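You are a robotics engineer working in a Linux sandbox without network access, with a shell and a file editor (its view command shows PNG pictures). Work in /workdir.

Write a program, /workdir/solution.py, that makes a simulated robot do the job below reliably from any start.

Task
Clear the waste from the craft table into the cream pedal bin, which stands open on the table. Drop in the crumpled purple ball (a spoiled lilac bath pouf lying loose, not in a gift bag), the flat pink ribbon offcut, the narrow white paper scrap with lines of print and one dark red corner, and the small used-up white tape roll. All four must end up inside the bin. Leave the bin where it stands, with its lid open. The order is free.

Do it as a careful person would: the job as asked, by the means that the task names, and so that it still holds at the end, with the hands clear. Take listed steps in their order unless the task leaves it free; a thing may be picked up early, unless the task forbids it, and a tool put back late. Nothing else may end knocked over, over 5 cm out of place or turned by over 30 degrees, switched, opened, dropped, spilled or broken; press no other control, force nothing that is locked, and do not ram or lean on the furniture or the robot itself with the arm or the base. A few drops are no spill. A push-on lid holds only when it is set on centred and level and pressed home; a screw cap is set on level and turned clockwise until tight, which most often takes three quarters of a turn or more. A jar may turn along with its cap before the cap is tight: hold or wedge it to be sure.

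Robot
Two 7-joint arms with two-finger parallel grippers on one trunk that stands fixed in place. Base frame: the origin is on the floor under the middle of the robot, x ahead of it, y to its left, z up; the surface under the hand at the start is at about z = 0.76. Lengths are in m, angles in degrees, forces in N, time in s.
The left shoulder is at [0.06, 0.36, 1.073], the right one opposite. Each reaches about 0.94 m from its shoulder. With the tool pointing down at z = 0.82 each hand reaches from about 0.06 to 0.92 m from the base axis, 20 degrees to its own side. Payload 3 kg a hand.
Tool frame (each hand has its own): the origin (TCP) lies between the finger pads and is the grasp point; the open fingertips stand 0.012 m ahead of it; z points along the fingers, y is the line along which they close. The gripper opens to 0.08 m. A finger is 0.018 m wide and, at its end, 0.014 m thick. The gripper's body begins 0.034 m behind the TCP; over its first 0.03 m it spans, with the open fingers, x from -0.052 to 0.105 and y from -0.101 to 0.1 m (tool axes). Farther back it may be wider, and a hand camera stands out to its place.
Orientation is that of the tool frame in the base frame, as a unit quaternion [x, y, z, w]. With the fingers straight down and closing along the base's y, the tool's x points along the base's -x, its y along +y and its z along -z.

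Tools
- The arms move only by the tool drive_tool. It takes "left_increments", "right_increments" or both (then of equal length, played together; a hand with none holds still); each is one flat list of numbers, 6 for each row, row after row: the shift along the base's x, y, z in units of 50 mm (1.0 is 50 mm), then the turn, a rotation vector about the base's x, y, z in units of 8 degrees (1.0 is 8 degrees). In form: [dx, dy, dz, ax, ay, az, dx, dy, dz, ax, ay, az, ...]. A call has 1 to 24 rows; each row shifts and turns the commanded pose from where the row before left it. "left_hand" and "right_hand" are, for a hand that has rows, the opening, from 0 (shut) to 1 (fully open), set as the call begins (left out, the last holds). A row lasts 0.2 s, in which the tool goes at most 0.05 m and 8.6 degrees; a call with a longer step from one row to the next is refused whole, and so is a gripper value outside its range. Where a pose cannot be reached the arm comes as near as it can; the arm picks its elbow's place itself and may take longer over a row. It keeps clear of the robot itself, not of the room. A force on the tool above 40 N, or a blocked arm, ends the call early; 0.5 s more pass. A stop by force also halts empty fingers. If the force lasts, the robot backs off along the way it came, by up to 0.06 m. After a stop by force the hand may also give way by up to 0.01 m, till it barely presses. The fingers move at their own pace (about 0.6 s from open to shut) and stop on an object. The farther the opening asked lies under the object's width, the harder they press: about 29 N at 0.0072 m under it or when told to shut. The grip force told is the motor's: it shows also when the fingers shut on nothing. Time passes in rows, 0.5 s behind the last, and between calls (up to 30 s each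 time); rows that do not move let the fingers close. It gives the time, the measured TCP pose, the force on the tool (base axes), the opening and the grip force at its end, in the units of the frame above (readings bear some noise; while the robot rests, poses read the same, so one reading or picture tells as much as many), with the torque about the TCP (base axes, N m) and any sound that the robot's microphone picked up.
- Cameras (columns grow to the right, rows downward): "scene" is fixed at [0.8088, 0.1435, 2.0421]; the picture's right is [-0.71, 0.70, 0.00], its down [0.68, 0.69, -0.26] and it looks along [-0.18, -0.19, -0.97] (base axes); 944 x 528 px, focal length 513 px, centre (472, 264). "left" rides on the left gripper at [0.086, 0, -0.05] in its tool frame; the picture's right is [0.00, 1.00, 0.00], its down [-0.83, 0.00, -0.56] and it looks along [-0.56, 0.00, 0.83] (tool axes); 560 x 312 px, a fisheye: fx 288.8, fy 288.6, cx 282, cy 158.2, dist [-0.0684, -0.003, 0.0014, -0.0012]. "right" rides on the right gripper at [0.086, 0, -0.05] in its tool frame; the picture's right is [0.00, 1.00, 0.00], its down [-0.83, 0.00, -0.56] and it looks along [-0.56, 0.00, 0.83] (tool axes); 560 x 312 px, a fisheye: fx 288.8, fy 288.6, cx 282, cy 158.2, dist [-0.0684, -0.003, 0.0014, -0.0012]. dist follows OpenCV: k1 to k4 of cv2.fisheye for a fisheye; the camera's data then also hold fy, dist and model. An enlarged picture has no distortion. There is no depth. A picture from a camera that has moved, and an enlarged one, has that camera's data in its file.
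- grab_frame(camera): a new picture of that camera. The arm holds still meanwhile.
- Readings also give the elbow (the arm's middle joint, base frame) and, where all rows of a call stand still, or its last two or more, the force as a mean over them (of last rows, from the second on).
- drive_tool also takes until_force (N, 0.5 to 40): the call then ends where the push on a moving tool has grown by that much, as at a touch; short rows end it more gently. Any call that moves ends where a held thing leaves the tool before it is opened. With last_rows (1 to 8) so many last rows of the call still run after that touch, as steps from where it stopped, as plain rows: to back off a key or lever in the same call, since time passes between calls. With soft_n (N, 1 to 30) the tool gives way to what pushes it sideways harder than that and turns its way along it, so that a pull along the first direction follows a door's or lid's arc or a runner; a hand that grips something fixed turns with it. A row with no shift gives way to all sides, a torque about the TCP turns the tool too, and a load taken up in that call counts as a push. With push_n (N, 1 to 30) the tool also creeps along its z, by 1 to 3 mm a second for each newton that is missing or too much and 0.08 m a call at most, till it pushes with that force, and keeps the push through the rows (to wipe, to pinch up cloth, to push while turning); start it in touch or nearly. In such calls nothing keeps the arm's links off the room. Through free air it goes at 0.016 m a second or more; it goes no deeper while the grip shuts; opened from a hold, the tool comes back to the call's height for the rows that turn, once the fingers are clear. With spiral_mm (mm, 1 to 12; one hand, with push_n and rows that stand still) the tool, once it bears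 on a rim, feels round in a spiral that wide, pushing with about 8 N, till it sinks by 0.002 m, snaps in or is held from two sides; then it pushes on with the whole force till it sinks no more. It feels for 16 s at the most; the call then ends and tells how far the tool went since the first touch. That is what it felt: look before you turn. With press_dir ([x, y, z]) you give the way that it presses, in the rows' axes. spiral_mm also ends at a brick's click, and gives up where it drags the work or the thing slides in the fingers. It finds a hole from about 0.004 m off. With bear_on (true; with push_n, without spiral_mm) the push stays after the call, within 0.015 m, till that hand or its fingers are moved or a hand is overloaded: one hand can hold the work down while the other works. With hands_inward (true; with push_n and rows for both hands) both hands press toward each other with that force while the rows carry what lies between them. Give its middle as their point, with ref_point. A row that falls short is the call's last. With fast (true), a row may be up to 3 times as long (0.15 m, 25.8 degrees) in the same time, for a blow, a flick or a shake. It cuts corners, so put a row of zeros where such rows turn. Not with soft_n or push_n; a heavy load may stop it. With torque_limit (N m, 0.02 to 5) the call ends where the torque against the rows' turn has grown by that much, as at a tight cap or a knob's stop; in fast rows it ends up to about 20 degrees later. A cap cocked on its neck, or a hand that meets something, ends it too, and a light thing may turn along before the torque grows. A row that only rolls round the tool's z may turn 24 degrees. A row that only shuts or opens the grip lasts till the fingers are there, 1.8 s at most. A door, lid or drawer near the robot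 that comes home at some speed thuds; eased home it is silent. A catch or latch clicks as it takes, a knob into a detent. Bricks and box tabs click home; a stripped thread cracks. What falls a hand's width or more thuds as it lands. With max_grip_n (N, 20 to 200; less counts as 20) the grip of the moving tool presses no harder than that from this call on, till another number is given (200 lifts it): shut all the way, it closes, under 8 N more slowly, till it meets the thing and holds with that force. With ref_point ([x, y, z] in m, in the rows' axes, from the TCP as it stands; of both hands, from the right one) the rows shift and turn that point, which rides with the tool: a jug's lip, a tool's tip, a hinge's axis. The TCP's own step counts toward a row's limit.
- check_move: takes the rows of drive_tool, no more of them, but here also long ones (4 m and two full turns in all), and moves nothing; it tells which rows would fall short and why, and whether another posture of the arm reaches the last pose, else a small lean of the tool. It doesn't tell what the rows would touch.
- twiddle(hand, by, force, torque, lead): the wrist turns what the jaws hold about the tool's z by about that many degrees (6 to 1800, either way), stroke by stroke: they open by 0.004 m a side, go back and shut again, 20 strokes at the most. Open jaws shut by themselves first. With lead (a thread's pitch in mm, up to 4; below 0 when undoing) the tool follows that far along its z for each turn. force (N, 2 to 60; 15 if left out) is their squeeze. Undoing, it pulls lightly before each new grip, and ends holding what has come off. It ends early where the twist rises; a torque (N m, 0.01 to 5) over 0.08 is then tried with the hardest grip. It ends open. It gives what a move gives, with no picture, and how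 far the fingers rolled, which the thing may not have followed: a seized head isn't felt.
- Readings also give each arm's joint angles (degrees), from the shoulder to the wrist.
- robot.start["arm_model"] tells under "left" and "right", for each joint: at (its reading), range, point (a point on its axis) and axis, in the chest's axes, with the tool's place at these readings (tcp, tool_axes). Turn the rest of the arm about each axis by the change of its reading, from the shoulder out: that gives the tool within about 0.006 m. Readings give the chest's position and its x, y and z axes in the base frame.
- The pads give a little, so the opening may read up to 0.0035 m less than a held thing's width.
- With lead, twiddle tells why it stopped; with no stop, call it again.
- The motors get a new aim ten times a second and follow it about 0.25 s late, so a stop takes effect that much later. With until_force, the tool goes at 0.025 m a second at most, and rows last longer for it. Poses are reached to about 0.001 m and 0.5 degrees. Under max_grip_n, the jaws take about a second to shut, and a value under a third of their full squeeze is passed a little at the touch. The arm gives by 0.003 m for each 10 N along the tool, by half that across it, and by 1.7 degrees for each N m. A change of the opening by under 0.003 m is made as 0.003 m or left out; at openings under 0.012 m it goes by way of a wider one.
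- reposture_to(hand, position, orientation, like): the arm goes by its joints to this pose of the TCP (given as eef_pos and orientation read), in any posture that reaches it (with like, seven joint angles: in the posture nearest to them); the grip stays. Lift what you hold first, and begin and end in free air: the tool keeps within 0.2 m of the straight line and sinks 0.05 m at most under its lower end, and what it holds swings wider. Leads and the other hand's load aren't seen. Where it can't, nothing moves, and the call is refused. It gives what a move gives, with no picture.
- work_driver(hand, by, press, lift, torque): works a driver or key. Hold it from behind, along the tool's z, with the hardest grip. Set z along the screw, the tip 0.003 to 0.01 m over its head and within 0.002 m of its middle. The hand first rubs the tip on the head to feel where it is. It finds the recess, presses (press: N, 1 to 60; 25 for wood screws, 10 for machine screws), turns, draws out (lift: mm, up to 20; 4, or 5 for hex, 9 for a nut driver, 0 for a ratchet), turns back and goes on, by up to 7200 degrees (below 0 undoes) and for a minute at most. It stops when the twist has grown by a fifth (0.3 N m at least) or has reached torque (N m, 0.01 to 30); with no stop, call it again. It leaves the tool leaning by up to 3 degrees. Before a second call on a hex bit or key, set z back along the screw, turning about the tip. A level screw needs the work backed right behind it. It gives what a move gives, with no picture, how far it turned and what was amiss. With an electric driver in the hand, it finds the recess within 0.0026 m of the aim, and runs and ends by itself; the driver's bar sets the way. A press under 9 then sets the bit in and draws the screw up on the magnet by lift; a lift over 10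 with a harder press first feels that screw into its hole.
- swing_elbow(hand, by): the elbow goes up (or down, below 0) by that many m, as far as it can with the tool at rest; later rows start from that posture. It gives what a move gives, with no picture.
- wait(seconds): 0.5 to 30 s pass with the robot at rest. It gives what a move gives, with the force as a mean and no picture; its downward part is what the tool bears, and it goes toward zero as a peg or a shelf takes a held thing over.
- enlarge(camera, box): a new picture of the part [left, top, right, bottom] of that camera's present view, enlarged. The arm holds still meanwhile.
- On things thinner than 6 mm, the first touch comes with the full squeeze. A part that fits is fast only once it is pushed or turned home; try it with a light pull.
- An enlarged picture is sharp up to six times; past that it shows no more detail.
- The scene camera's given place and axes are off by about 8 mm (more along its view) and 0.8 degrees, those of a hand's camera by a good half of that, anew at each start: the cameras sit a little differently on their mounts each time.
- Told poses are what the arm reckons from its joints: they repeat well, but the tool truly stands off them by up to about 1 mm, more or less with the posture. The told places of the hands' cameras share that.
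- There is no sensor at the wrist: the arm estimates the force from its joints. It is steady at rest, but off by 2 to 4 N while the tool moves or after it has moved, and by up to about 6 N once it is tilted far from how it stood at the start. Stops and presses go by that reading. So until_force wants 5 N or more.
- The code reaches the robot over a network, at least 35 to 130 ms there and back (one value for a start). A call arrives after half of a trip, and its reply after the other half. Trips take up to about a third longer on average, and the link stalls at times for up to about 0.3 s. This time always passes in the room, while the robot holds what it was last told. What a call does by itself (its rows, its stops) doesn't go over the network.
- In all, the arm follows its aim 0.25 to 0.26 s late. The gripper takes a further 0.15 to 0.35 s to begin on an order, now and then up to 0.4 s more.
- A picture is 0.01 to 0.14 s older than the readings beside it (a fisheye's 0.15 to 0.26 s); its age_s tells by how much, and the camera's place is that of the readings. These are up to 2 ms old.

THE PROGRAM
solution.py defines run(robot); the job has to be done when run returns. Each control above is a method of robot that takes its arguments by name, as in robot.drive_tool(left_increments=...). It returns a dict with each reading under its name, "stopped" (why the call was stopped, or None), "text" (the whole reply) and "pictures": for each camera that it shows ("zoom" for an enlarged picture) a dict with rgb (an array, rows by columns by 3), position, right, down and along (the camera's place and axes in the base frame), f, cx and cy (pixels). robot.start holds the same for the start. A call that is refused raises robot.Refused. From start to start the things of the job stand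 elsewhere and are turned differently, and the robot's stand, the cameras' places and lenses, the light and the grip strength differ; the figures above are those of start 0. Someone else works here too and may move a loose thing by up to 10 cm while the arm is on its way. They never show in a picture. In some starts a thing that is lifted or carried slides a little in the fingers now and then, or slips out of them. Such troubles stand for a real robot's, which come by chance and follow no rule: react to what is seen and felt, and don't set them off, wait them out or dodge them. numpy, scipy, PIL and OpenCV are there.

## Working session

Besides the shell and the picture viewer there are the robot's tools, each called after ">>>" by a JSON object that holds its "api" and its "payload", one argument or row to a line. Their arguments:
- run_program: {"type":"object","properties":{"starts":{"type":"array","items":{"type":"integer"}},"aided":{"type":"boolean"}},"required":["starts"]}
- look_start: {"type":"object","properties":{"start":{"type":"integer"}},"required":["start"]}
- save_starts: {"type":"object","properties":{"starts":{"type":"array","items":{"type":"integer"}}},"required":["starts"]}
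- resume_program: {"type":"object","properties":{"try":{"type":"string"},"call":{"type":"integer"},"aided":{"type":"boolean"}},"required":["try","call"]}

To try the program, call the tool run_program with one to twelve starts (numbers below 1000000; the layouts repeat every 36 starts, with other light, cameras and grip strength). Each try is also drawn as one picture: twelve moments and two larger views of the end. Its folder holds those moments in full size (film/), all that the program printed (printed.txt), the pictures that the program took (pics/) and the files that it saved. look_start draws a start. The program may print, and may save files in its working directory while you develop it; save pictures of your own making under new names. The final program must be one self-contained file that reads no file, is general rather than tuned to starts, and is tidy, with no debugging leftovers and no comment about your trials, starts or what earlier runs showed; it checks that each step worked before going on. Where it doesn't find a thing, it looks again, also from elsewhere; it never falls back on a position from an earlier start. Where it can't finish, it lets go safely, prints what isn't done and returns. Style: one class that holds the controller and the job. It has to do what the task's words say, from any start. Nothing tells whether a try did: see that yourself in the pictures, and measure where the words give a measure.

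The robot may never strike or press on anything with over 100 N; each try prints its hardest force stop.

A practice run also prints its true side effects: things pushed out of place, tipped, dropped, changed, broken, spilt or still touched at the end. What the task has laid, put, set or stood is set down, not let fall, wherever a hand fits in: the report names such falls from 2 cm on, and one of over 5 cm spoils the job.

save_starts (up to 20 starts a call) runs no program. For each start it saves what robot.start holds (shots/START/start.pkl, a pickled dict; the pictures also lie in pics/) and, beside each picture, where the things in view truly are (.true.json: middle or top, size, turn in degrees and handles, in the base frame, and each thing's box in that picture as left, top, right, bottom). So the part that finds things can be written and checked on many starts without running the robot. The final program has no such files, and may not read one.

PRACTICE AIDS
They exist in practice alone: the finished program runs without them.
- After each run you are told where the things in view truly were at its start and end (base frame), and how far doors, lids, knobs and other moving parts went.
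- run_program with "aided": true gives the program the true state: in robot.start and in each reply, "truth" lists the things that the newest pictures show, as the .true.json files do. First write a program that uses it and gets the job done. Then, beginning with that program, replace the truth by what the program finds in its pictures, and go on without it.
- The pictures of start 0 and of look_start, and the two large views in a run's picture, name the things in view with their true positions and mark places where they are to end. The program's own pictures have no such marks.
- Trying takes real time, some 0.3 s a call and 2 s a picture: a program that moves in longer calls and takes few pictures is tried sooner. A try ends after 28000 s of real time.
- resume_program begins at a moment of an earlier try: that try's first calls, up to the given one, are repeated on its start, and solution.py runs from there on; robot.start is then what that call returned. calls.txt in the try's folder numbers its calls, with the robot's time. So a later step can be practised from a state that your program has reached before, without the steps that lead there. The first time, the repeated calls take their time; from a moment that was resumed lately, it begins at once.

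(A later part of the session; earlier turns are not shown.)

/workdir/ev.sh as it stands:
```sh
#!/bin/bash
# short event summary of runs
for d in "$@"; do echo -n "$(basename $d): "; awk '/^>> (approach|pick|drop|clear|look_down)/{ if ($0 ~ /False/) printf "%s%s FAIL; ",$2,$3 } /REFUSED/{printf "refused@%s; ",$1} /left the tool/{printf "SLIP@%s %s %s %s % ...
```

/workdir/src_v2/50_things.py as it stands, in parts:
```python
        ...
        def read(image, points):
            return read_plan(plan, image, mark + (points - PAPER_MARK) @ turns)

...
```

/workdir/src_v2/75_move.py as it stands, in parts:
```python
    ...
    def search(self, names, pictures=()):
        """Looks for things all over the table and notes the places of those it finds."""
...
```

>>> {"api": "run_program", "payload": {
  "starts": [48,49,50,51,52,53,54,55,56,57,58,59]
}}

```text
start 48: the program ran to its end; ended at 262 s after 183 calls; force stops 0; side effects: none; picture: runs/019_start48/film.png
truly, at the start (base frame, m): packed bath pouf middle [0.602, -0.371, 0.772], turned 0.0 degrees; pedal bin middle [0.581, 0.056, 0.932], turned -28.0 degrees; paper scrap middle [0.783, -0.402, 0.761], its own corners [[0.829, -0.366, 0.76], [0.724, -0.4, 0.76], [0.736, -0.438, 0.76], [0.841, -0.404, 0.76]], 100% lying open; ribbon offcut middle [0.79, -0.267, 0.762]; tape roll middle [0.716, 0.368, 0.769], turned -170.0 degrees; pedal bin lid middle [0.651, 0.186, 1.234], turned to 94.0 degrees (shut 0.0, open 94.0)
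truly, at the end (base frame, m): packed bath pouf middle [0.579, 0.059, 0.796], turned -48.0 degrees; pedal bin middle [0.581, 0.056, 0.932], turned -28.0 degrees; paper scrap middle [0.616, 0.12, 0.79], its own corners [[0.575, 0.114, 0.784], [0.641, 0.085, 0.785], [0.661, 0.12, 0.784], [0.586, 0.152, 0.788]], 84% lying open; ribbon offcut middle [0.572, 0.145, 0.789]; tape roll middle [0.541, 0.008, 0.793], turned -120.0 degrees
truly, parts that move: pedal bin lid turns from 0 (shut) to 94 (open) degrees: 94 at the start, 94 to 94 on the way, 94 at the end; turntable plate turns from 0 (shut) to 360 (open) degrees: 0 at the start, 0 to 0 on the way, 0 at the end; pedal turns from 0 (shut) to 6 (open) degrees: -0 at the start, -0 to -0 on the way, -0 at the end
All four things are in the bin.

start 49: the program ran to its end; ended at 295 s after 192 calls; force stops 0; side effects: none; picture: runs/019_start49/film.png
truly, at the start (base frame, m): packed bath pouf middle [0.552, -0.221, 0.772], turned 0.0 degrees; pedal bin middle [0.534, 0.094, 0.933], turned 7.0 degrees; paper scrap middle [0.733, -0.252, 0.761], its own corners [[0.779, -0.216, 0.76], [0.674, -0.25, 0.76], [0.686, -0.288, 0.76], [0.791, -0.254, 0.76]], 100% lying open; ribbon offcut middle [0.74, -0.117, 0.762]; tape roll middle [0.67, 0.48, 0.769], turned -61.0 degrees; pedal bin lid middle [0.516, 0.241, 1.234], turned to 94.0 degrees (shut 0.0, open 94.0); empty gift bag back handle middle [0.515, -0.448, 1.007], turned -88.0 degrees
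truly, at the end (base frame, m): packed bath pouf middle [0.454, 0.103, 0.795], turned 164.0 degrees; pedal bin middle [0.534, 0.094, 0.933], turned 7.0 degrees; paper scrap middle [0.453, 0.134, 0.804], its own corners [[0.464, 0.092, 0.812], [0.486, 0.155, 0.794], [0.452, 0.174, 0.784], [0.425, 0.096, 0.804]], 78% lying open; tape roll middle [0.536, 0.087, 0.794], turned -172.0 degrees
truly, parts that move: pedal bin lid turns from 0 (shut) to 94 (open) degrees: 94 at the start, 94 to 94 on the way, 94 at the end; spray button slides from 0 (shut) to 4 (open) mm: -0 at the start, -0 to -0 on the way, -0 at the end; turntable plate turns from 0 (shut) to 360 (open) degrees: 0 at the start, 0 to 0 on the way, 0 at the end; pedal turns from 0 (shut) to 6 (open) degrees: -0 at the start, -0 to -0 on the way, -0 at the end
All four things are in the bin.

start 50: the program ran to its end; ended at 313 s after 210 calls; force stops 0; side effects: none; picture: runs/019_start50/film.png
truly, at the start (base frame, m): packed bath pouf middle [0.652, -0.321, 0.772], turned 0.0 degrees; pedal bin middle [0.574, 0.019, 0.932], turned 129.0 degrees; paper scrap middle [0.833, -0.352, 0.761], its own corners [[0.879, -0.316, 0.76], [0.774, -0.35, 0.76], [0.786, -0.388, 0.76], [0.891, -0.354, 0.76]], 100% lying open; ribbon offcut middle [0.84, -0.217, 0.762]; tape roll middle [0.811, 0.246, 0.769], turned -50.0 degrees; pedal bin lid middle [0.459, -0.074, 1.234], turned to 94.0 degrees (shut 0.0, open 94.0)
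truly, at the end (base frame, m): packed bath pouf middle [0.538, -0.427, 0.771], turned 51.0 degrees; pedal bin middle [0.574, 0.019, 0.932], turned 129.0 degrees; paper scrap middle [0.499, 0.029, 0.797], its own corners [[0.464, 0.004, 0.787], [0.489, 0.058, 0.821], [0.527, 0.047, 0.823], [0.499, -0.015, 0.784]], 71% lying open; tape roll middle [0.546, 0.011, 0.793], turned -29.0 degrees
truly, parts that move: pedal bin lid turns from 0 (shut) to 94 (open) degrees: 94 at the start, 94 to 94 on the way, 94 at the end; spray button slides from 0 (shut) to 4 (open) mm: -0 at the start, -0 to -0 on the way, -0 at the end; turntable plate turns from 0 (shut) to 360 (open) degrees: 0 at the start, 0 to 0 on the way, 0 at the end; pedal turns from 0 (shut) to 6 (open) degrees: -0 at the start, -0 to -0 on the way, -0 at the end
Not in the bin: pouf

start 51: the program ran to its end; ended at 712 s after 594 calls; force stops 1, the hardest at 44 N; side effects: none; picture: runs/019_start51/film.png
truly, at the start (base frame, m): packed bath pouf middle [0.452, -0.221, 0.772], turned 0.0 degrees; pedal bin middle [0.392, 0.094, 0.932], turned -161.0 degrees; paper scrap middle [0.633, -0.252, 0.761], its own corners [[0.679, -0.216, 0.76], [0.574, -0.25, 0.76], [0.586, -0.288, 0.76], [0.691, -0.254, 0.76]], 100% lying open; ribbon offcut middle [0.64, -0.117, 0.762]; tape roll middle [0.599, 0.321, 0.769], turned -176.0 degrees; pedal bin lid middle [0.441, -0.046, 1.234], turned to 94.0 degrees (shut 0.0, open 94.0); empty gift bag back handle middle [0.415, -0.448, 1.007], turned -88.0 degrees; empty gift bag front handle middle [0.415, -0.481, 1.001], turned -90.0 degrees
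truly, at the end (base frame, m): packed bath pouf middle [0.398, 0.09, 0.796], turned -26.0 degrees; pedal bin middle [0.392, 0.094, 0.932], turned -161.0 degrees; paper scrap middle [0.429, 0.117, 0.806], its own corners [[0.454, 0.138, 0.786], [0.396, 0.14, 0.804], [0.389, 0.101, 0.809], [0.453, 0.098, 0.784]], 66% lying open; tape roll middle [0.601, -0.343, 0.781], turned -105.0 degrees
truly, parts that move: pedal bin lid turns from 0 (shut) to 94 (open) degrees: 94 at the start, 94 to 94 on the way, 94 at the end; spray button slides from 0 (shut) to 4 (open) mm: -0 at the start, -0 to -0 on the way, -0 at the end; turntable plate turns from 0 (shut) to 360 (open) degrees: 0 at the start, 0 to 0 on the way, 0 at the end; pedal turns from 0 (shut) to 6 (open) degrees: -0 at the start, -0 to -0 on the way, -0 at the end
Not in the bin: tape

start 52: the program ran to its end; ended at 295 s after 203 calls; force stops 0; side effects: none; picture: runs/019_start52/film.png
truly, at the start (base frame, m): packed bath pouf middle [0.602, -0.271, 0.772], turned 0.0 degrees; pedal bin middle [0.55, 0.109, 0.932], turned -171.0 degrees; paper scrap middle [0.783, -0.302, 0.761], its own corners [[0.829, -0.266, 0.76], [0.724, -0.3, 0.76], [0.736, -0.338, 0.76], [0.841, -0.304, 0.76]], 100% lying open; ribbon offcut middle [0.79, -0.167, 0.762]; tape roll middle [0.762, 0.362, 0.769], turned -100.0 degrees; pedal bin lid middle [0.574, -0.037, 1.234], turned to 94.0 degrees (shut 0.0, open 94.0)
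truly, at the end (base frame, m): packed bath pouf middle [0.538, 0.1, 0.796], turned -39.0 degrees; pedal bin middle [0.55, 0.109, 0.932], turned -171.0 degrees; paper scrap middle [0.494, 0.055, 0.801], its own corners [[0.507, 0.077, 0.833], [0.526, 0.052, 0.784], [0.502, 0.02, 0.789], [0.477, 0.051, 0.84]], 49% lying open; ribbon offcut middle [0.491, 0.155, 0.792]; tape roll middle [0.605, 0.119, 0.793], turned -114.0 degrees
truly, parts that move: pedal bin lid turns from 0 (shut) to 94 (open) degrees: 94 at the start, 94 to 94 on the way, 94 at the end; spray button slides from 0 (shut) to 4 (open) mm: -0 at the start, -0 to -0 on the way, -0 at the end; turntable plate turns from 0 (shut) to 360 (open) degrees: 0 at the start, 0 to 0 on the way, 0 at the end; pedal turns from 0 (shut) to 6 (open) degrees: -0 at the start, -0 to -0 on the way, -0 at the end
All four things are in the bin.

start 53: the program ran to its end; ended at 317 s after 212 calls; force stops 0; side effects: none; picture: runs/019_start53/film.png
truly, at the start (base frame, m): packed bath pouf middle [0.452, -0.021, 0.772], turned 0.0 degrees; pedal bin middle [0.388, 0.28, 0.932], turned -120.0 degrees; paper scrap middle [0.633, -0.052, 0.761], its own corners [[0.679, -0.016, 0.76], [0.574, -0.05, 0.76], [0.586, -0.088, 0.76], [0.691, -0.054, 0.76]], 100% lying open; ribbon offcut middle [0.64, 0.083, 0.762]; tape roll middle [0.523, 0.611, 0.769], turned -40.0 degrees; pedal bin lid middle [0.516, 0.206, 1.234], turned to 94.0 degrees (shut 0.0, open 94.0)
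truly, at the end (base frame, m): packed bath pouf middle [0.323, 0.25, 0.796], turned 48.0 degrees; pedal bin middle [0.388, 0.28, 0.932], turned -120.0 degrees; paper scrap middle [0.438, 0.344, 0.797], its own corners [[0.427, 0.311, 0.818], [0.402, 0.357, 0.784], [0.429, 0.387, 0.784], [0.452, 0.337, 0.835]], 62% lying open; tape roll middle [0.37, 0.288, 0.793], turned -13.0 degrees
truly, parts that move: pedal bin lid turns from 0 (shut) to 94 (open) degrees: 94 at the start, 94 to 94 on the way, 94 at the end; spray button slides from 0 (shut) to 4 (open) mm: -0 at the start, -0 to -0 on the way, -0 at the end; turntable plate turns from 0 (shut) to 360 (open) degrees: 0 at the start, 0 to 0 on the way, 0 at the end; pedal turns from 0 (shut) to 6 (open) degrees: -0 at the start, -0 to -0 on the way, -0 at the end
All four things are in the bin.

start 54: the program ran to its end; ended at 359 s after 234 calls; force stops 0; side effects: none; picture: runs/019_start54/film.png
truly, at the start (base frame, m): packed bath pouf middle [0.402, -0.771, 0.772], turned 0.0 degrees; pedal bin middle [0.363, -0.242, 0.932], turned -13.0 degrees; paper scrap middle [0.583, -0.802, 0.761], its own corners [[0.629, -0.766, 0.76], [0.524, -0.8, 0.76], [0.536, -0.838, 0.76], [0.641, -0.804, 0.76]], 100% lying open; ribbon offcut middle [0.59, -0.667, 0.762]; tape roll middle [0.466, -0.047, 0.769], turned -11.0 degrees; pedal bin lid middle [0.397, -0.098, 1.234], turned to 94.0 degrees (shut 0.0, open 94.0)
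truly, at the end (base frame, m): packed bath pouf middle [0.363, -0.246, 0.796], turned -8.0 degrees; pedal bin middle [0.363, -0.242, 0.932], turned -13.0 degrees; paper scrap middle [0.272, -0.225, 0.801], its own corners [[0.262, -0.187, 0.784], [0.248, -0.255, 0.784], [0.286, -0.266, 0.791], [0.301, -0.195, 0.791]], 77% lying open; tape roll middle [0.307, -0.233, 0.793], turned -19.0 degrees
truly, parts that move: pedal bin lid turns from 0 (shut) to 94 (open) degrees: 94 at the start, 94 to 94 on the way, 94 at the end; pedal turns from 0 (shut) to 6 (open) degrees: -0 at the start, -0 to -0 on the way, -0 at the end; turntable plate turns from 0 (shut) to 360 (open) degrees: 0 at the start, 0 to 0 on the way, 0 at the end
All four things are in the bin.

start 55: the program ran to its end; ended at 270 s after 183 calls; force stops 0; side effects: none; picture: runs/019_start55/film.png
truly, at the start (base frame, m): packed bath pouf middle [0.602, -0.271, 0.772], turned 0.0 degrees; pedal bin middle [0.503, 0.028, 0.932], turned 11.0 degrees; paper scrap middle [0.783, -0.302, 0.761], its own corners [[0.829, -0.266, 0.76], [0.724, -0.3, 0.76], [0.736, -0.338, 0.76], [0.841, -0.304, 0.76]], 100% lying open; ribbon offcut middle [0.79, -0.167, 0.762]; tape roll middle [0.794, 0.341, 0.769], turned 34.0 degrees; pedal bin lid middle [0.474, 0.173, 1.234], turned to 94.0 degrees (shut 0.0, open 94.0); empty gift bag back handle middle [0.565, -0.498, 1.007], turned -88.0 degrees; empty gift bag front handle middle [0.565, -0.531, 1.001], turned -90.0 degrees
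truly, at the end (base frame, m): packed bath pouf middle [0.474, 0.012, 0.796], turned 24.0 degrees; pedal bin middle [0.503, 0.028, 0.932], turned 11.0 degrees; paper scrap middle [0.523, 0.104, 0.8], its own corners [[0.495, 0.108, 0.831], [0.523, 0.14, 0.784], [0.559, 0.122, 0.784], [0.529, 0.088, 0.837]], 58% lying open; ribbon offcut middle [0.464, 0.087, 0.79]; tape roll middle [0.557, 0.066, 0.793], turned -81.0 degrees
truly, parts that move: pedal bin lid turns from 0 (shut) to 94 (open) degrees: 94 at the start, 94 to 94 on the way, 94 at the end; spray button slides from 0 (shut) to 4 (open) mm: -0 at the start, -0 to -0 on the way, -0 at the end; turntable plate turns from 0 (shut) to 360 (open) degrees: 0 at the start, 0 to 0 on the way, 0 at the end; pedal turns from 0 (shut) to 6 (open) degrees: -0 at the start, -0 to -0 on the way, -0 at the end
All four things are in the bin.

start 56: the program ran to its end; ended at 282 s after 186 calls; force stops 0; side effects: none; picture: runs/019_start56/film.png
truly, at the start (base frame, m): packed bath pouf middle [0.552, -0.321, 0.772], turned 0.0 degrees; pedal bin middle [0.462, 0.036, 0.932], turned -31.0 degrees; paper scrap middle [0.733, -0.352, 0.761], its own corners [[0.779, -0.316, 0.76], [0.674, -0.35, 0.76], [0.686, -0.388, 0.76], [0.791, -0.354, 0.76]], 100% lying open; ribbon offcut middle [0.74, -0.217, 0.762]; tape roll middle [0.638, 0.379, 0.769], turned -113.0 degrees; pedal bin lid middle [0.538, 0.163, 1.234], turned to 94.0 degrees (shut 0.0, open 94.0)
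truly, at the end (base frame, m): packed bath pouf middle [0.427, 0.103, 0.795], turned 119.0 degrees; pedal bin middle [0.462, 0.036, 0.932], turned -31.0 degrees; paper scrap middle [0.43, -0.024, 0.798], its own corners [[0.459, -0.046, 0.785], [0.424, -0.049, 0.823], [0.417, -0.011, 0.835], [0.463, -0.007, 0.784]], 52% lying open; tape roll middle [0.463, 0.044, 0.794], turned -133.0 degrees
truly, parts that move: pedal bin lid turns from 0 (shut) to 94 (open) degrees: 94 at the start, 94 to 94 on the way, 94 at the end; turntable plate turns from 0 (shut) to 360 (open) degrees: 0 at the start, 0 to 0 on the way, 0 at the end; pedal turns from 0 (shut) to 6 (open) degrees: -0 at the start, -0 to -0 on the way, -0 at the end
All four things are in the bin.

start 57: the program ran to its end; ended at 301 s after 193 calls; force stops 0; side effects: none; picture: runs/019_start57/film.png
truly, at the start (base frame, m): packed bath pouf middle [0.552, -0.321, 0.772], turned 0.0 degrees; pedal bin middle [0.494, -0.008, 0.932], turned 2.0 degrees; paper scrap middle [0.733, -0.352, 0.761], its own corners [[0.779, -0.316, 0.76], [0.674, -0.35, 0.76], [0.686, -0.388, 0.76], [0.791, -0.354, 0.76]], 100% lying open; ribbon offcut middle [0.74, -0.217, 0.762]; tape roll middle [0.726, 0.323, 0.769], turned 2.0 degrees; pedal bin lid middle [0.488, 0.14, 1.234], turned to 94.0 degrees (shut 0.0, open 94.0); empty gift bag back handle middle [0.515, -0.548, 1.007], turned -88.0 degrees; empty gift bag front handle middle [0.515, -0.581, 1.001], turned -90.0 degrees
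truly, at the end (base frame, m): packed bath pouf middle [0.413, -0.01, 0.795], turned -176.0 degrees; pedal bin middle [0.494, -0.008, 0.932], turned 2.0 degrees; paper scrap middle [0.485, -0.052, 0.807], its own corners [[0.444, -0.069, 0.784], [0.533, -0.061, 0.805], [0.528, -0.029, 0.813], [0.436, -0.039, 0.81]], 76% lying open; tape roll middle [0.507, -0.054, 0.793], turned -12.0 degrees
truly, parts that move: pedal bin lid turns from 0 (shut) to 94 (open) degrees: 94 at the start, 94 to 94 on the way, 94 at the end; spray button slides from 0 (shut) to 4 (open) mm: -0 at the start, -0 to -0 on the way, -0 at the end; turntable plate turns from 0 (shut) to 360 (open) degrees: 0 at the start, 0 to 0 on the way, 0 at the end; pedal turns from 0 (shut) to 6 (open) degrees: -0 at the start, -0 to -0 on the way, -0 at the end
All four things are in the bin.

start 58: the program ran to its end; ended at 295 s after 193 calls; force stops 0; side effects: none; picture: runs/019_start58/film.png
truly, at the start (base frame, m): packed bath pouf middle [0.452, -0.221, 0.772], turned 0.0 degrees; pedal bin middle [0.383, 0.13, 0.932], turned -172.0 degrees; paper scrap middle [0.633, -0.252, 0.761], its own corners [[0.679, -0.216, 0.76], [0.574, -0.25, 0.76], [0.586, -0.288, 0.76], [0.691, -0.254, 0.76]], 100% lying open; ribbon offcut middle [0.64, -0.117, 0.762]; tape roll middle [0.598, 0.387, 0.769], turned 173.0 degrees; pedal bin lid middle [0.404, -0.016, 1.234], turned to 94.0 degrees (shut 0.0, open 94.0); empty gift bag back handle middle [0.415, -0.448, 1.007], turned -88.0 degrees
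truly, at the end (base frame, m): packed bath pouf middle [0.308, 0.144, 0.795], turned 158.0 degrees; pedal bin middle [0.383, 0.13, 0.932], turned -172.0 degrees; paper scrap middle [0.358, 0.065, 0.798], its own corners [[0.34, 0.027, 0.784], [0.398, 0.067, 0.785], [0.379, 0.103, 0.784], [0.317, 0.06, 0.784]], 78% lying open; tape roll middle [0.374, 0.124, 0.793], turned 84.0 degrees
truly, parts that move: pedal bin lid turns from 0 (shut) to 94 (open) degrees: 94 at the start, 94 to 94 on the way, 94 at the end; spray button slides from 0 (shut) to 4 (open) mm: -0 at the start, -0 to -0 on the way, -0 at the end; turntable plate turns from 0 (shut) to 360 (open) degrees: 0 at the start, 0 to 0 on the way, 0 at the end; pedal turns from 0 (shut) to 6 (open) degrees: -0 at the start, -0 to -0 on the way, -0 at the end
All four things are in the bin.

start 59: the program ran to its end; ended at 283 s after 188 calls; force stops 0; side effects: none; picture: runs/019_start59/film.png
truly, at the start (base frame, m): packed bath pouf middle [0.502, -0.271, 0.772], turned 0.0 degrees; pedal bin middle [0.426, 0.069, 0.932], turned -74.0 degrees; paper scrap middle [0.683, -0.302, 0.761], its own corners [[0.729, -0.266, 0.76], [0.624, -0.3, 0.76], [0.636, -0.338, 0.76], [0.741, -0.304, 0.76]], 100% lying open; ribbon offcut middle [0.69, -0.167, 0.762]; tape roll middle [0.722, 0.421, 0.769], turned 13.0 degrees; pedal bin lid middle [0.568, 0.111, 1.234], turned to 94.0 degrees (shut 0.0, open 94.0); empty gift bag back handle middle [0.465, -0.498, 1.007], turned -88.0 degrees; empty gift bag front handle middle [0.465, -0.531, 1.001], turned -90.0 degrees
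truly, at the end (base frame, m): packed bath pouf middle [0.371, 0.044, 0.796], turned 34.0 degrees; pedal bin middle [0.426, 0.069, 0.932], turned -74.0 degrees; paper scrap middle [0.473, 0.116, 0.806], its own corners [[0.469, 0.153, 0.824], [0.445, 0.092, 0.824], [0.446, 0.094, 0.784], [0.473, 0.152, 0.785]], 23% lying open; ribbon offcut middle [0.479, 0.104, 0.789]; tape roll middle [0.429, 0.065, 0.793], turned -17.0 degrees
truly, parts that move: pedal bin lid turns from 0 (shut) to 94 (open) degrees: 94 at the start, 94 to 94 on the way, 94 at the end; spray button slides from 0 (shut) to 4 (open) mm: -0 at the start, -0 to -0 on the way, -0 at the end; turntable plate turns from 0 (shut) to 360 (open) degrees: 0 at the start, 0 to 0 on the way, 0 at the end; pedal turns from 0 (shut) to 6 (open) degrees: -0 at the start, -0 to -0 on the way, -0 at the end
All four things are in the bin.
```

```bash
cd /workdir && ./ev.sh runs/019_*; grep -n "^>>\|left the tool\|heard" runs/019_start50/log.txt | cut -c1-260 | sed -n 1,200p | grep -v "plan_route\|slight_shift" | cut -c1-220 | sed -n 14,75p
```

```text
019_start48: cpu 37
019_start49: SLIP@155 [0.671 0.479 0.858] q; pick('tape', FAIL; clear('tape', FAIL; cpu 47
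019_start50: SLIP@107 [ 0.666 -0.367 0.954]; drop('pouf', FAIL; clear('pouf', FAIL; clear('pouf', FAIL; clear('pouf', FAIL; clear('pouf', FAIL; clear('pouf', FAIL; clear('pouf', FAIL; clear('pouf', FAIL; clear('pouf', FAIL; clear('pouf', FAIL; cpu 51
019_start51: noroute; noroute; room0.009@136; room0.009@137; room0.010@138; room0.010@139; room0.008@175; room0.008@176; SLIP@180 [0.591 0.215 1.154] q; drop('tape', FAIL; clear('tape', FAIL; look_down('tape', FAIL; clear('tape', FAIL; clear('tape', FAIL; clear('tape', FAIL; look_down('tape', FAIL; clear('tape', FAIL; look_down('tape', FAIL; clear('tape', FAIL; clear('tape', FAIL; look_down('tape', FAIL; look_down('tape', FAIL; clear('tape', FAIL; look_down('tape', FAIL; clear('tape', FAIL; cpu 103
019_start52: cpu 46
019_start53: cpu 49
019_start54: noroute; SLIP@182 [ 0.465 -0.033 0.847]; pick('tape', FAIL; clear('tape', FAIL; noroute; cpu 66
019_start55: cpu 39
019_start56: cpu 43
019_start57: cpu 47
019_start58: noroute; noroute; room0.011@134; room0.011@135; room0.011@136; cpu 54
019_start59: cpu 43
83:>> find ('ribbon', 1, [(array([ 0.844, -0.218]), 144, 1.0), (array([ 0.844, -0.218]), 144, 1.0), (array([ 0.836, -0.213]), 140, 1.0), (array([ 0.844, -0.219]), 144, 1.0)])
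85:>> approach ('ribbon', True)
91:>> pick ('ribbon', True)
104:>> drop ('ribbon', True)
105:>> clear ('ribbon', True)
106:>> plan_pose ('right', 'cost 1.2 rooms [0.1 0.1]', array([ -0.005,  -0.   ,  -0.001, -86.296,  -0.443,   0.287,   0.005]), array([ 0.658, -0.374,  1.219]), array([  9.,  12., -25.,  85.,  38.,  95.,  70.]))
107:>> plan_pose ('left', 'cost 3.8 rooms [0.034 0.034]', array([ -0.016,  -0.016,   0.018,  -3.721, -13.497,   0.881,  -0.006]), array([ 0.5  , -0.328,  1.216]), array([  56.,   41.,   18.,   51.,  -56.,   71., -106.]))
117:>> find ('pouf', 1, [(array([ 0.654, -0.319]), 87, 1.0), (array([ 0.654, -0.319]), 87, 1.0), (array([ 0.653, -0.32 ]), 86, 1.0), (array([ 0.655, -0.319]), 88, 1.0)])
118:>> look_down ('pouf', array([ 0.662, -0.328]), True)
119:>> plan_pose ('right', 'cost 0.6 rooms [0.055 0.034]', array([ 0.   ,  0.   ,  0.   ,  0.21 , -0.004,  0.   ,  0.023]), array([ 0.654, -0.319,  0.774]), array([ -6.,  26.,  10., 117.,  -7.,  37., -79.]))
120:>> plan_pose ('right', 'cost 5.8 rooms [0.031 0.031]', array([ -0.011,   0.016,   0.069, -88.195, -17.076,  -4.823,  -0.669]), array([0.556, 0.037, 1.198]), array([ 62.,  21., -24.,  73.,  -8.,  94., -53.]))
122:>> plan_pose None
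132:>> find ('pouf', 1, [(array([ 0.652, -0.32 ]), 94, 1.0), (array([ 0.651, -0.32 ]), 94, 1.0), (array([ 0.651, -0.32 ]), 94, 1.0), (array([ 0.652, -0.32 ]), 94, 1.0)])
137:>> find ('pouf', 1, [(array([ 0.65 , -0.318]), 98, 1.0), (array([ 0.65 , -0.318]), 97, 1.0), (array([ 0.651, -0.318]), 98, 1.0), (array([ 0.65 , -0.318]), 99, 1.0)])
139:>> approach ('pouf', True)
144:>> pick ('pouf', True)
146:107 repos r t140.4 [ 0.666 -0.367  0.954] q [ -8  21   9 106  -6  60 -77] dq [-2  0  3  0 -1  0  1] F [ 1.4 -2.3 -1.3] gap 0.0604 room 0.038  stopped (right hand): the held thing left the tool; the commanded pose is 
148:>> drop ('pouf', False)
149:>> clear ('pouf', False)
150:>> plan_pose ('right', 'cost 0.5 rooms [0.034 0.034]', array([  0.   ,  -0.013,   0.004, -27.19 ,   0.969,   1.581,   0.158]), array([ 0.818, -0.349,  1.225]), array([   8.,   22.,   -5.,   77.,  -20.,   55., -141.])
151:>> plan_pose ('left', 'cost 8.8 rooms [0.046 0.046]', array([ -0.022,   0.043,  -0.009,  87.926, -19.614, -13.061,   0.252]), array([ 0.736, -0.13 ,  1.164]), array([24., 36., 10., 70., 47., 42., 98.]))
161:>> find ('paper', 1, [(array([ 0.835, -0.351]), 18, 1.0)])
162:>> look_down ('paper', array([ 0.842, -0.361]), True)
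163:>> plan_pose ('right', 'cost 9.7 rooms [0.014 0.033]', array([ 0.004,  0.002,  0.   ,  1.813, 26.557,  0.   , -0.53 ]), array([ 0.83 , -0.343,  0.773]), array([ 10.,  52.,  -4.,  74., -30.,  52.,  96.]))
164:>> plan_pose ('right', 'cost 5.4 rooms [0.033 0.033]', array([ -0.004,   0.011,   0.026, -69.179, -41.164,  -2.891,  -0.012]), array([0.561, 0.036, 1.152]), array([ 89.,  34., -55.,  79., -13.,  89., -74.]))
166:>> plan_pose None
179:>> find ('paper', 1, [(array([ 0.832, -0.349]), 18, 1.0)])
184:>> find ('paper', 1, [(array([ 0.833, -0.35 ]), 18, 1.0)])
186:>> approach ('paper', True)
192:>> pick ('paper', True)
207:>> drop ('paper', True)
208:>> clear ('paper', True)
209:>> plan_pose ('right', 'cost 4.9 rooms [0.035 0.035]', array([ -0.028,  -0.022,   0.045,  -4.258, -17.667,  -1.497,  -0.779]), array([0.612, 0.22 , 1.231]), array([  80.,   36.,  -42.,   68.,  -21.,   52., -116.]))
210:>> plan_pose ('left', 'cost 1.1 rooms [0.156 0.156]', array([ 0.003,  0.003, -0.   , 15.977,  0.987, -0.416,  0.116]), array([0.79 , 0.231, 1.221]), array([   0.,   18.,   15.,   83.,  -26.,   53., -139.]))
226:>> find ('tape', 1, [(array([0.817, 0.242]), 0, 1.0)])
227:>> look_down ('tape', array([0.819, 0.239]), True)
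228:>> plan_pose None
229:>> plan_pose ('left', 'cost 0.7 rooms [0.035 0.034]', array([  0.   ,   0.   ,   0.   , -21.497,   1.018,   0.   ,   0.038]), array([0.817, 0.242, 0.774]), array([ -8.,  57.,  26.,  67., -25.,  60.,  -2.]))
230:>> plan_pose ('left', 'cost 1.1 rooms [0.035 0.035]', array([  0.   ,  -0.   ,   0.002,  -0.936, -16.525,  -5.571,  -0.241]), array([0.572, 0.018, 1.131]), array([10., 19., 24., 84.,  6., 89., 32.]))
239:>> find ('tape', 1, [(array([0.81 , 0.247]), 0, 0.46), (array([0.948, 0.306]), 0, 0.11), (array([0.933, 0.064]), 0, 0.11), (array([0.781, 0.453]), 0, 0.05)])
244:>> find ('tape', 1, [(array([0.916, 0.304]), 0, 0.18), (array([0.811, 0.246]), 0, 0.17), (array([0.82 , 0.167]), 0, 0.03)])
246:>> approach ('tape', True)
251:>> pick ('tape', True)
256:180 drive l t255.9 [0.572 0.018 1.13 ] q [10 19 23 85  6 89 32] dq  F [-1.7  1.4  1.8] gap 0.08 room 0.034 {'left_hand': 1.0}  ['heard: thud']
259:>> drop ('tape', True)
260:>> clear ('tape', True)
261:>> plan_pose ('right', 'cost 1.0 rooms [0.094 0.094]', array([ -0.008,  -0.003,   0.015, -72.856,   0.386,   2.494,  -0.172]), array([ 0.653, -0.411,  1.236]), array([-30.,  17.,  18.,  75.,  26., 103.,  64.]))
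262:>> plan_pose ('left', 'cost 4.6 rooms [0.036 0.036]', array([ -0.007,   0.002,   0.011, -13.775, -17.937,  -5.567,   0.203]), array([ 0.476, -0.36 ,  1.195]), array([  53.,   46.,   30.,   50.,  -72.,   73., -106.]))
273:>> find ('pouf', 1, [(array([ 0.542, -0.426]), 143, 1.0), (array([ 0.541, -0.427]), 142, 1.0), (array([ 0.541, -0.427]), 142, 1.0), (array([ 0.542, -0.426]), 142, 1.0)])
274:>> look_down ('pouf', array([ 0.666, -0.367]), True)
275:>> plan_pose None
276:>> plan_pose None
277:>> clear ('pouf', False)
278:>> plan_pose ('right', 'cost 0.3 rooms [0.096 0.096]', array([ -0.002,   0.007,  -0.004, -37.238,   0.107,  -0.947,  -0.45 ]), array([ 0.576, -0.438,  1.216]), array([-25.,  16.,  13.,  75.,  11., 120.,  29.]))
279:>> plan_pose ('left', 'cost 2.6 rooms [0.037 0.037]', array([ -0.031,   0.013,   0.005, -27.016,  -5.424,   1.881,  -0.221]), array([ 0.441, -0.363,  1.219]), array([  51.,   36.,   26.,   60.,  -45.,   60., -126.]))
284:>> find ('pouf', 1, [(array([ 0.54 , -0.425]), 142, 1.0), (array([ 0.539, -0.425]), 143, 1.0), (array([ 0.539, -0.426]), 143, 1.0), (array([ 0.54 , -0.425]), 142, 1.0)])
285:>> look_down ('pouf', array([ 0.542, -0.426]), True)
286:>> plan_pose None
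287:>> plan_pose None
288:>> clear ('pouf', False)
289:>> plan_pose ('right', 'cost 0.4 rooms [0.119 0.119]', array([ 0.004, -0.001,  0.003, 17.618,  0.215,  1.637,  0.356]), array([ 0.585, -0.425,  1.224]), array([ -8.,  20.,   7.,  68., -13., 125., -22.]))
290:>> plan_pose ('left', 'cost 2.6 rooms [0.042 0.042]', array([  0.018,   0.018,   0.027, -20.36 ,  -6.461,   2.914,   0.079]), array([ 0.478, -0.356,  1.239]), array([  59.,   40.,   11.,   48.,  -36.,   63., -128.]))
```

```bash
cd /workdir && grep -n "left the tool\|heard\|force\b\|^>> \(pick\|drop\|approach\|clear\|look_down\)" runs/019_start51/log.txt | grep -v until_force | cut -c1-260 | head -60
```

```text
68:>> look_down ('ribbon', array([ 0.646, -0.113]), True)
87:>> approach ('ribbon', True)
91:69 drive r t90.6 [ 0.64  -0.117  0.774] q [ -2  45  25 104 -18  39  75] dq  F [0.2 0.3 1.3] gap 0.0022 room 0.047 {'push_n': 5, 'right_hand': 0.0} stopped in row 1 (right hand): the force on the tool passed its limit at 44 N (the readings are from after the
93:>> pick ('ribbon', True)
105:>> drop ('ribbon', True)
106:>> clear ('ribbon', True)
119:>> look_down ('pouf', array([ 0.458, -0.218]), True)
142:>> approach ('pouf', True)
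147:>> pick ('pouf', True)
160:117 drive r t173.5 [0.394 0.093 1.126] q [ 36   7  19 100  -3  82   0] dq  F [ 2.  -0.2  0.4] gap 0.0797 room 0.036 {'right_hand': 1.0}  ['heard: thud']
163:>> drop ('pouf', True)
164:>> clear ('pouf', True)
176:>> look_down ('paper', array([ 0.639, -0.25 ]), True)
195:>> approach ('paper', True)
201:>> pick ('paper', True)
214:>> drop ('paper', True)
215:>> clear ('paper', True)
233:>> look_down ('tape', array([0.606, 0.327]), True)
252:>> approach ('tape', True)
257:>> pick ('tape', True)
260:180 repos l t282.6 [0.591 0.215 1.154] q [  6  -2   9 109   1  72  -7] dq [-2  3 -1  3 -3 -6 -6] F [-1.6  0.1 -0.1] gap 0.035 room 0.070  stopped (left hand): the held thing left the tool; the commanded pose is now the measured one ['heard: thud']
262:>> drop ('tape', False)
263:>> clear ('tape', False)
273:>> look_down ('tape', array([0.593, 0.217]), False)
325:>> clear ('tape', False)
372:>> clear ('tape', False)
419:>> clear ('tape', False)
476:>> look_down ('tape', array([ 0.963, -0.349]), False)
477:>> clear ('tape', False)
541:>> look_down ('tape', array([ 0.966, -0.345]), False)
542:>> clear ('tape', False)
596:>> clear ('tape', False)
654:>> look_down ('tape', array([ 0.94 , -0.701]), False)
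661:>> look_down ('tape', array([ 0.961, -0.349]), False)
662:>> clear ('tape', False)
727:>> look_down ('tape', array([ 0.966, -0.348]), False)
728:>> clear ('tape', False)
```

View /workdir/runs/019_start50/film.png

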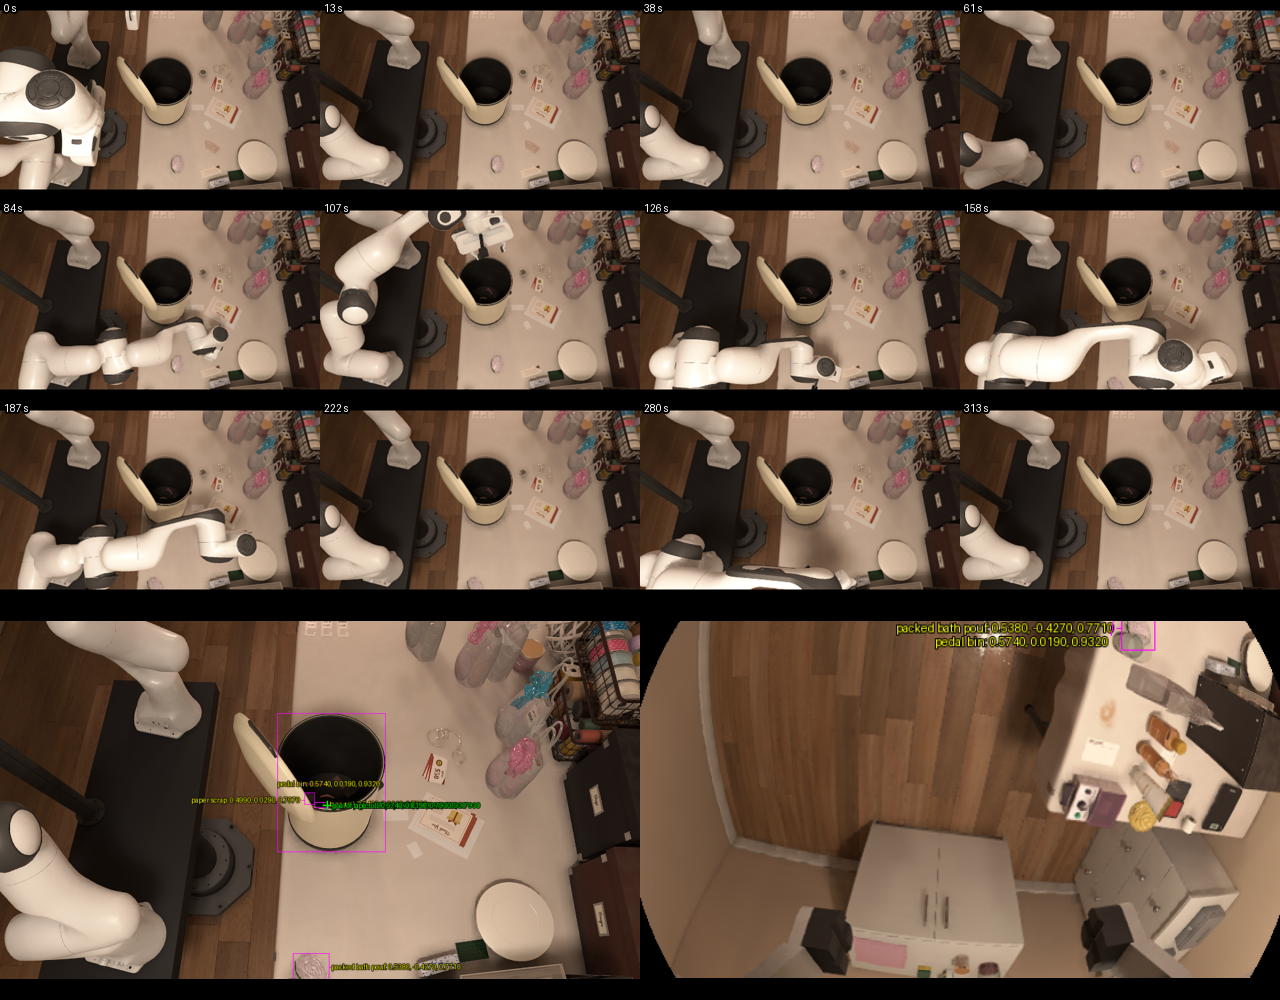

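View /workdir/runs/019_start51/film.png

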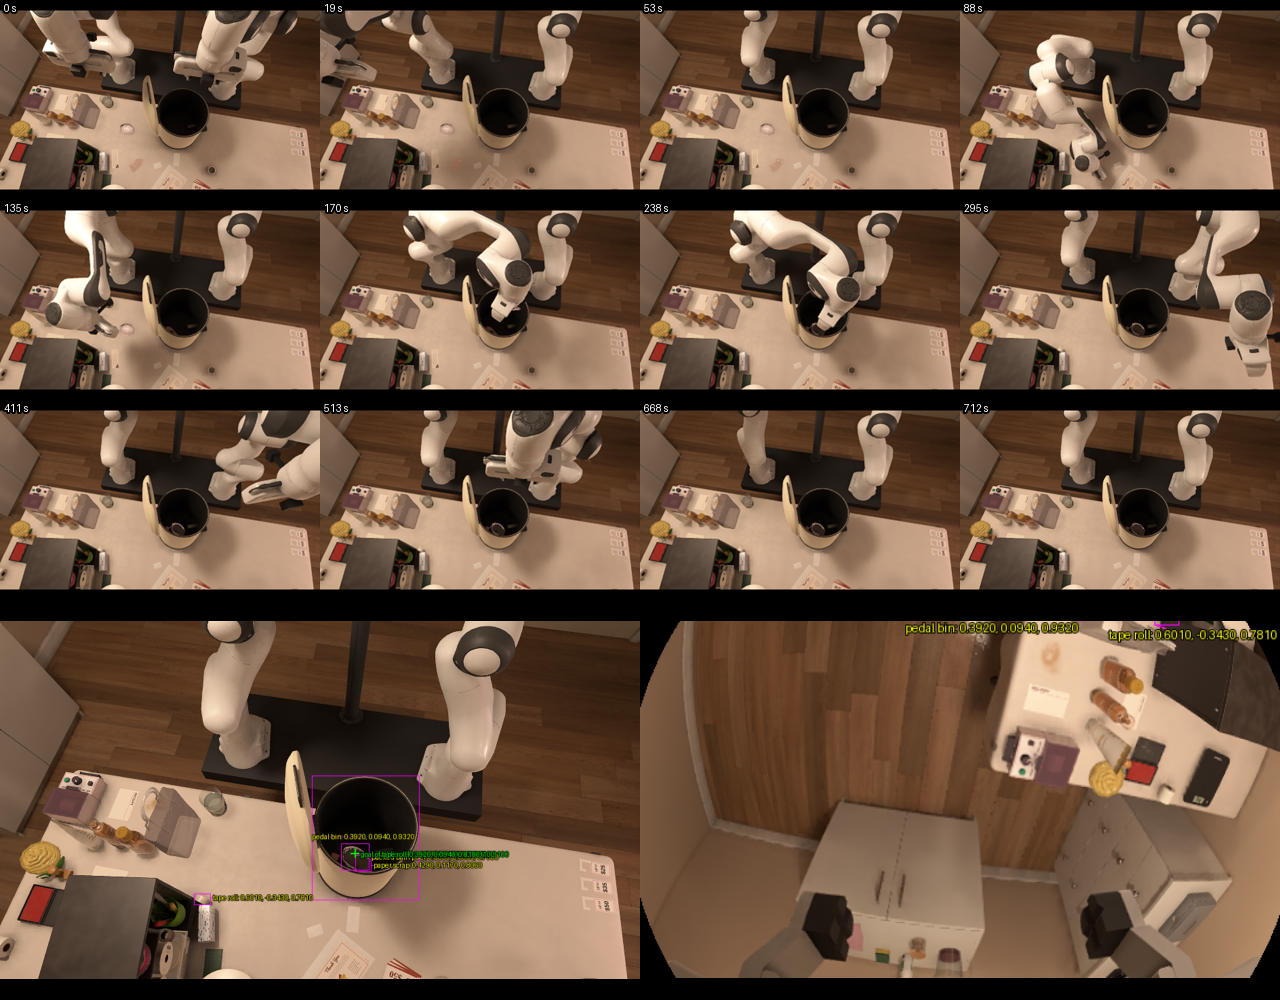

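```bash
cd /workdir && cat > slips.py <<'E'
import glob,re,sys
for d in sorted(glob.glob('runs/0*')):
    try: Ls=open(d+'/log.txt').read().split('\n')
    except: continue
    if any('INJECT' in l for l in Ls): continue
    for i,l in enumerate(Ls):
        if 'left the tool' in l:
            nxt=[x for x in Ls[i:] if re.match(r">> (pick|drop) \('",x)]
            name=re.search(r"'(\w+)'",nxt[0])[1] if nxt else '?'
            f=[x for x in Ls[i:] if x.startswith(">> find ('%s', 1, [("%name)]
            print(d[5:],name,' '.join(l.split()[1:2]),re.search(r'\[.*?\]',l)[0],'thud' in l,'->',f and re.search(r'array\((\[.*?\])\), (-?\d+), ([\d.]+)',f[0]).groups())
E
python slips.py; grep -c "pick ('pouf\|pick ('tape" runs/01[3679]*/log.txt | awk -F: '{s+=$2} END{print s}'; sed -n 252,262p runs/019_start51/log.txt | cut -c1-250; sed -n 139,148p runs/019_start50/log.txt | cut -c1-250
```

```text
009_start14 ? repos [ 0.65  -0.376  1.333] True -> []
010_start14 ? repos [ 0.634 -0.383  1.36 ] True -> []
011_start14 ? repos [ 0.61  -0.381  1.392] True -> []
013_start24 tape drive [0.824 0.395 0.858] False -> []
013_start3 pouf repos [ 0.634 -0.255  1.058] True -> []
013_start31 tape drive [0.634 0.643 0.86 ] False -> []
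016_start1 pouf drive [ 0.452 -0.022  0.839] False -> []
016_start1 tape drive [0.549 0.679 0.86 ] False -> []
016_start1 pouf repos [ 0.438 -0.09   0.994] True -> []
016_start25 pouf repos [ 0.664 -0.24   1.136] True -> []
017_start43 pouf drive [ 0.507 -0.266  0.847] False -> ('[ 0.501, -0.279]', '99', '1.0')
017_start43 pouf drive [ 0.503 -0.275  0.859] False -> ('[ 0.504, -0.284]', '72', '1.0')
017_start43 pouf drive [ 0.508 -0.282  0.845] False -> ('[ 0.499, -0.281]', '-145', '1.0')
019_start49 tape drive [0.671 0.479 0.858] False -> ('[0.65 , 0.493]', '0', '1.0')
019_start50 pouf repos [ 0.666 -0.367  0.954] True -> ('[ 0.542, -0.426]', '143', '1.0')
019_start51 tape repos [0.591 0.215 1.154] True -> []
019_start54 tape drive [ 0.465 -0.033  0.847] False -> ('[ 0.449, -0.047]', '0', '1.0')
90
>> approach ('tape', True)
174 drive l t271.6 [0.598 0.326 0.781] q [-30  34  29 128 -29  24 -54] dq  F [0.7 2.6 0.2] gap 0.08 room 0.015 {'until_force': 6}  
175 drive l t273.7 [0.599 0.326 0.772] q [-29  35  28 127 -30  24 -54] dq  F [-0.4  1.7  1. ] gap 0.08 room 0.008 {'until_force': 5} stopped in row 8 (left hand): the force on the tool changed by as much as was asked; the commanded pose now lies on t
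176 drive l t276.3 [0.599 0.326 0.772] q [-29  35  28 127 -30  23 -54] dq  F [-0.3  1.6  0.9] gap 0.0418 room 0.008 {'left_hand': 0.43750000000000006}  
177 drive l t278.7 [0.596 0.33  0.859] q [-38  23  39 130 -19  32 -61] dq  F [-1.2  1.1 -2.1] gap 0.0406 room 0.037   
>> pick ('tape', True)
178 repos l t279.8 [0.614 0.383 0.877] q [-39  22  36 126 -19  38 -53] dq [0 0 0 0 0 0 0] F [ 0.7 -0.1 -1. ] gap 0.0406 room 0.075   
179 repos l t281.2 [0.628 0.304 1.021] q [-15   8  22 116  -7  58 -27] dq [ 1  0 -1  0  0  0  0] F [ 0.3  2.4 -0.4] gap 0.0406 room 0.078   
180 repos l t282.6 [0.591 0.215 1.154] q [  6  -2   9 109   1  72  -7] dq [-2  3 -1  3 -3 -6 -6] F [-1.6  0.1 -0.1] gap 0.035 room 0.070  stopped (left hand): the held thing left the tool; the commanded pose is now the measured one ['heard: thud']
181 drive l t284.8 [0.593 0.217 1.149] q [  6  -2   9 110   0  72  -7] dq  F [-0.8  2.   0.8] gap 0.08 room 0.070 {'left_hand': 1.0}  
>> drop ('tape', False)
>> approach ('pouf', True)
102 drive r t132.1 [ 0.652 -0.318  0.78 ] q [ -5  36   8 116 -10  29 -76] dq  F [ 0.7 -1.3  0.6] gap 0.08 room 0.060 {'until_force': 6}  
103 drive r t134.3 [ 0.652 -0.32   0.772] q [ -5  36   8 116 -10  28 -76] dq  F [ 1.2 -1.6  0.7] gap 0.08 room 0.053 {'until_force': 5} stopped in row 8 (right hand): the force on the tool changed by as much as was asked; the commanded pose now lies 
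104 drive r t136.2 [ 0.651 -0.32   0.772] q [ -5  36   8 116 -10  28 -77] dq  F [ 1.  -1.7  0.4] gap 0.0672 room 0.053 {'right_hand': 0.7625}  
105 drive r t137.8 [ 0.652 -0.319  0.859] q [ -7  26  11 118  -8  37 -78] dq  F [ 2.3 -1.1 -1.5] gap 0.0672 room 0.034   
>> pick ('pouf', True)
106 repos r t138.7 [ 0.661 -0.357  0.862] q [ -7  27   8 113 -10  43 -78] dq [ 1  0 -1  0  1  0  0] F [ 0.4 -1.2 -1.7] gap 0.0672 room 0.051   
107 repos r t140.4 [ 0.666 -0.367  0.954] q [ -8  21   9 106  -6  60 -77] dq [-2  0  3  0 -1  0  1] F [ 1.4 -2.3 -1.3] gap 0.0604 room 0.038  stopped (right hand): the held thing left the tool; the commanded pose is now the measured one ['heard: thud
108 drive r t142.6 [ 0.666 -0.367  0.954] q [ -8  21   9 106  -6  60 -77] dq  F [ 1.3 -2.2 -1.3] gap 0.08 room 0.038 {'right_hand': 1.0}  
>> drop ('pouf', False)
```

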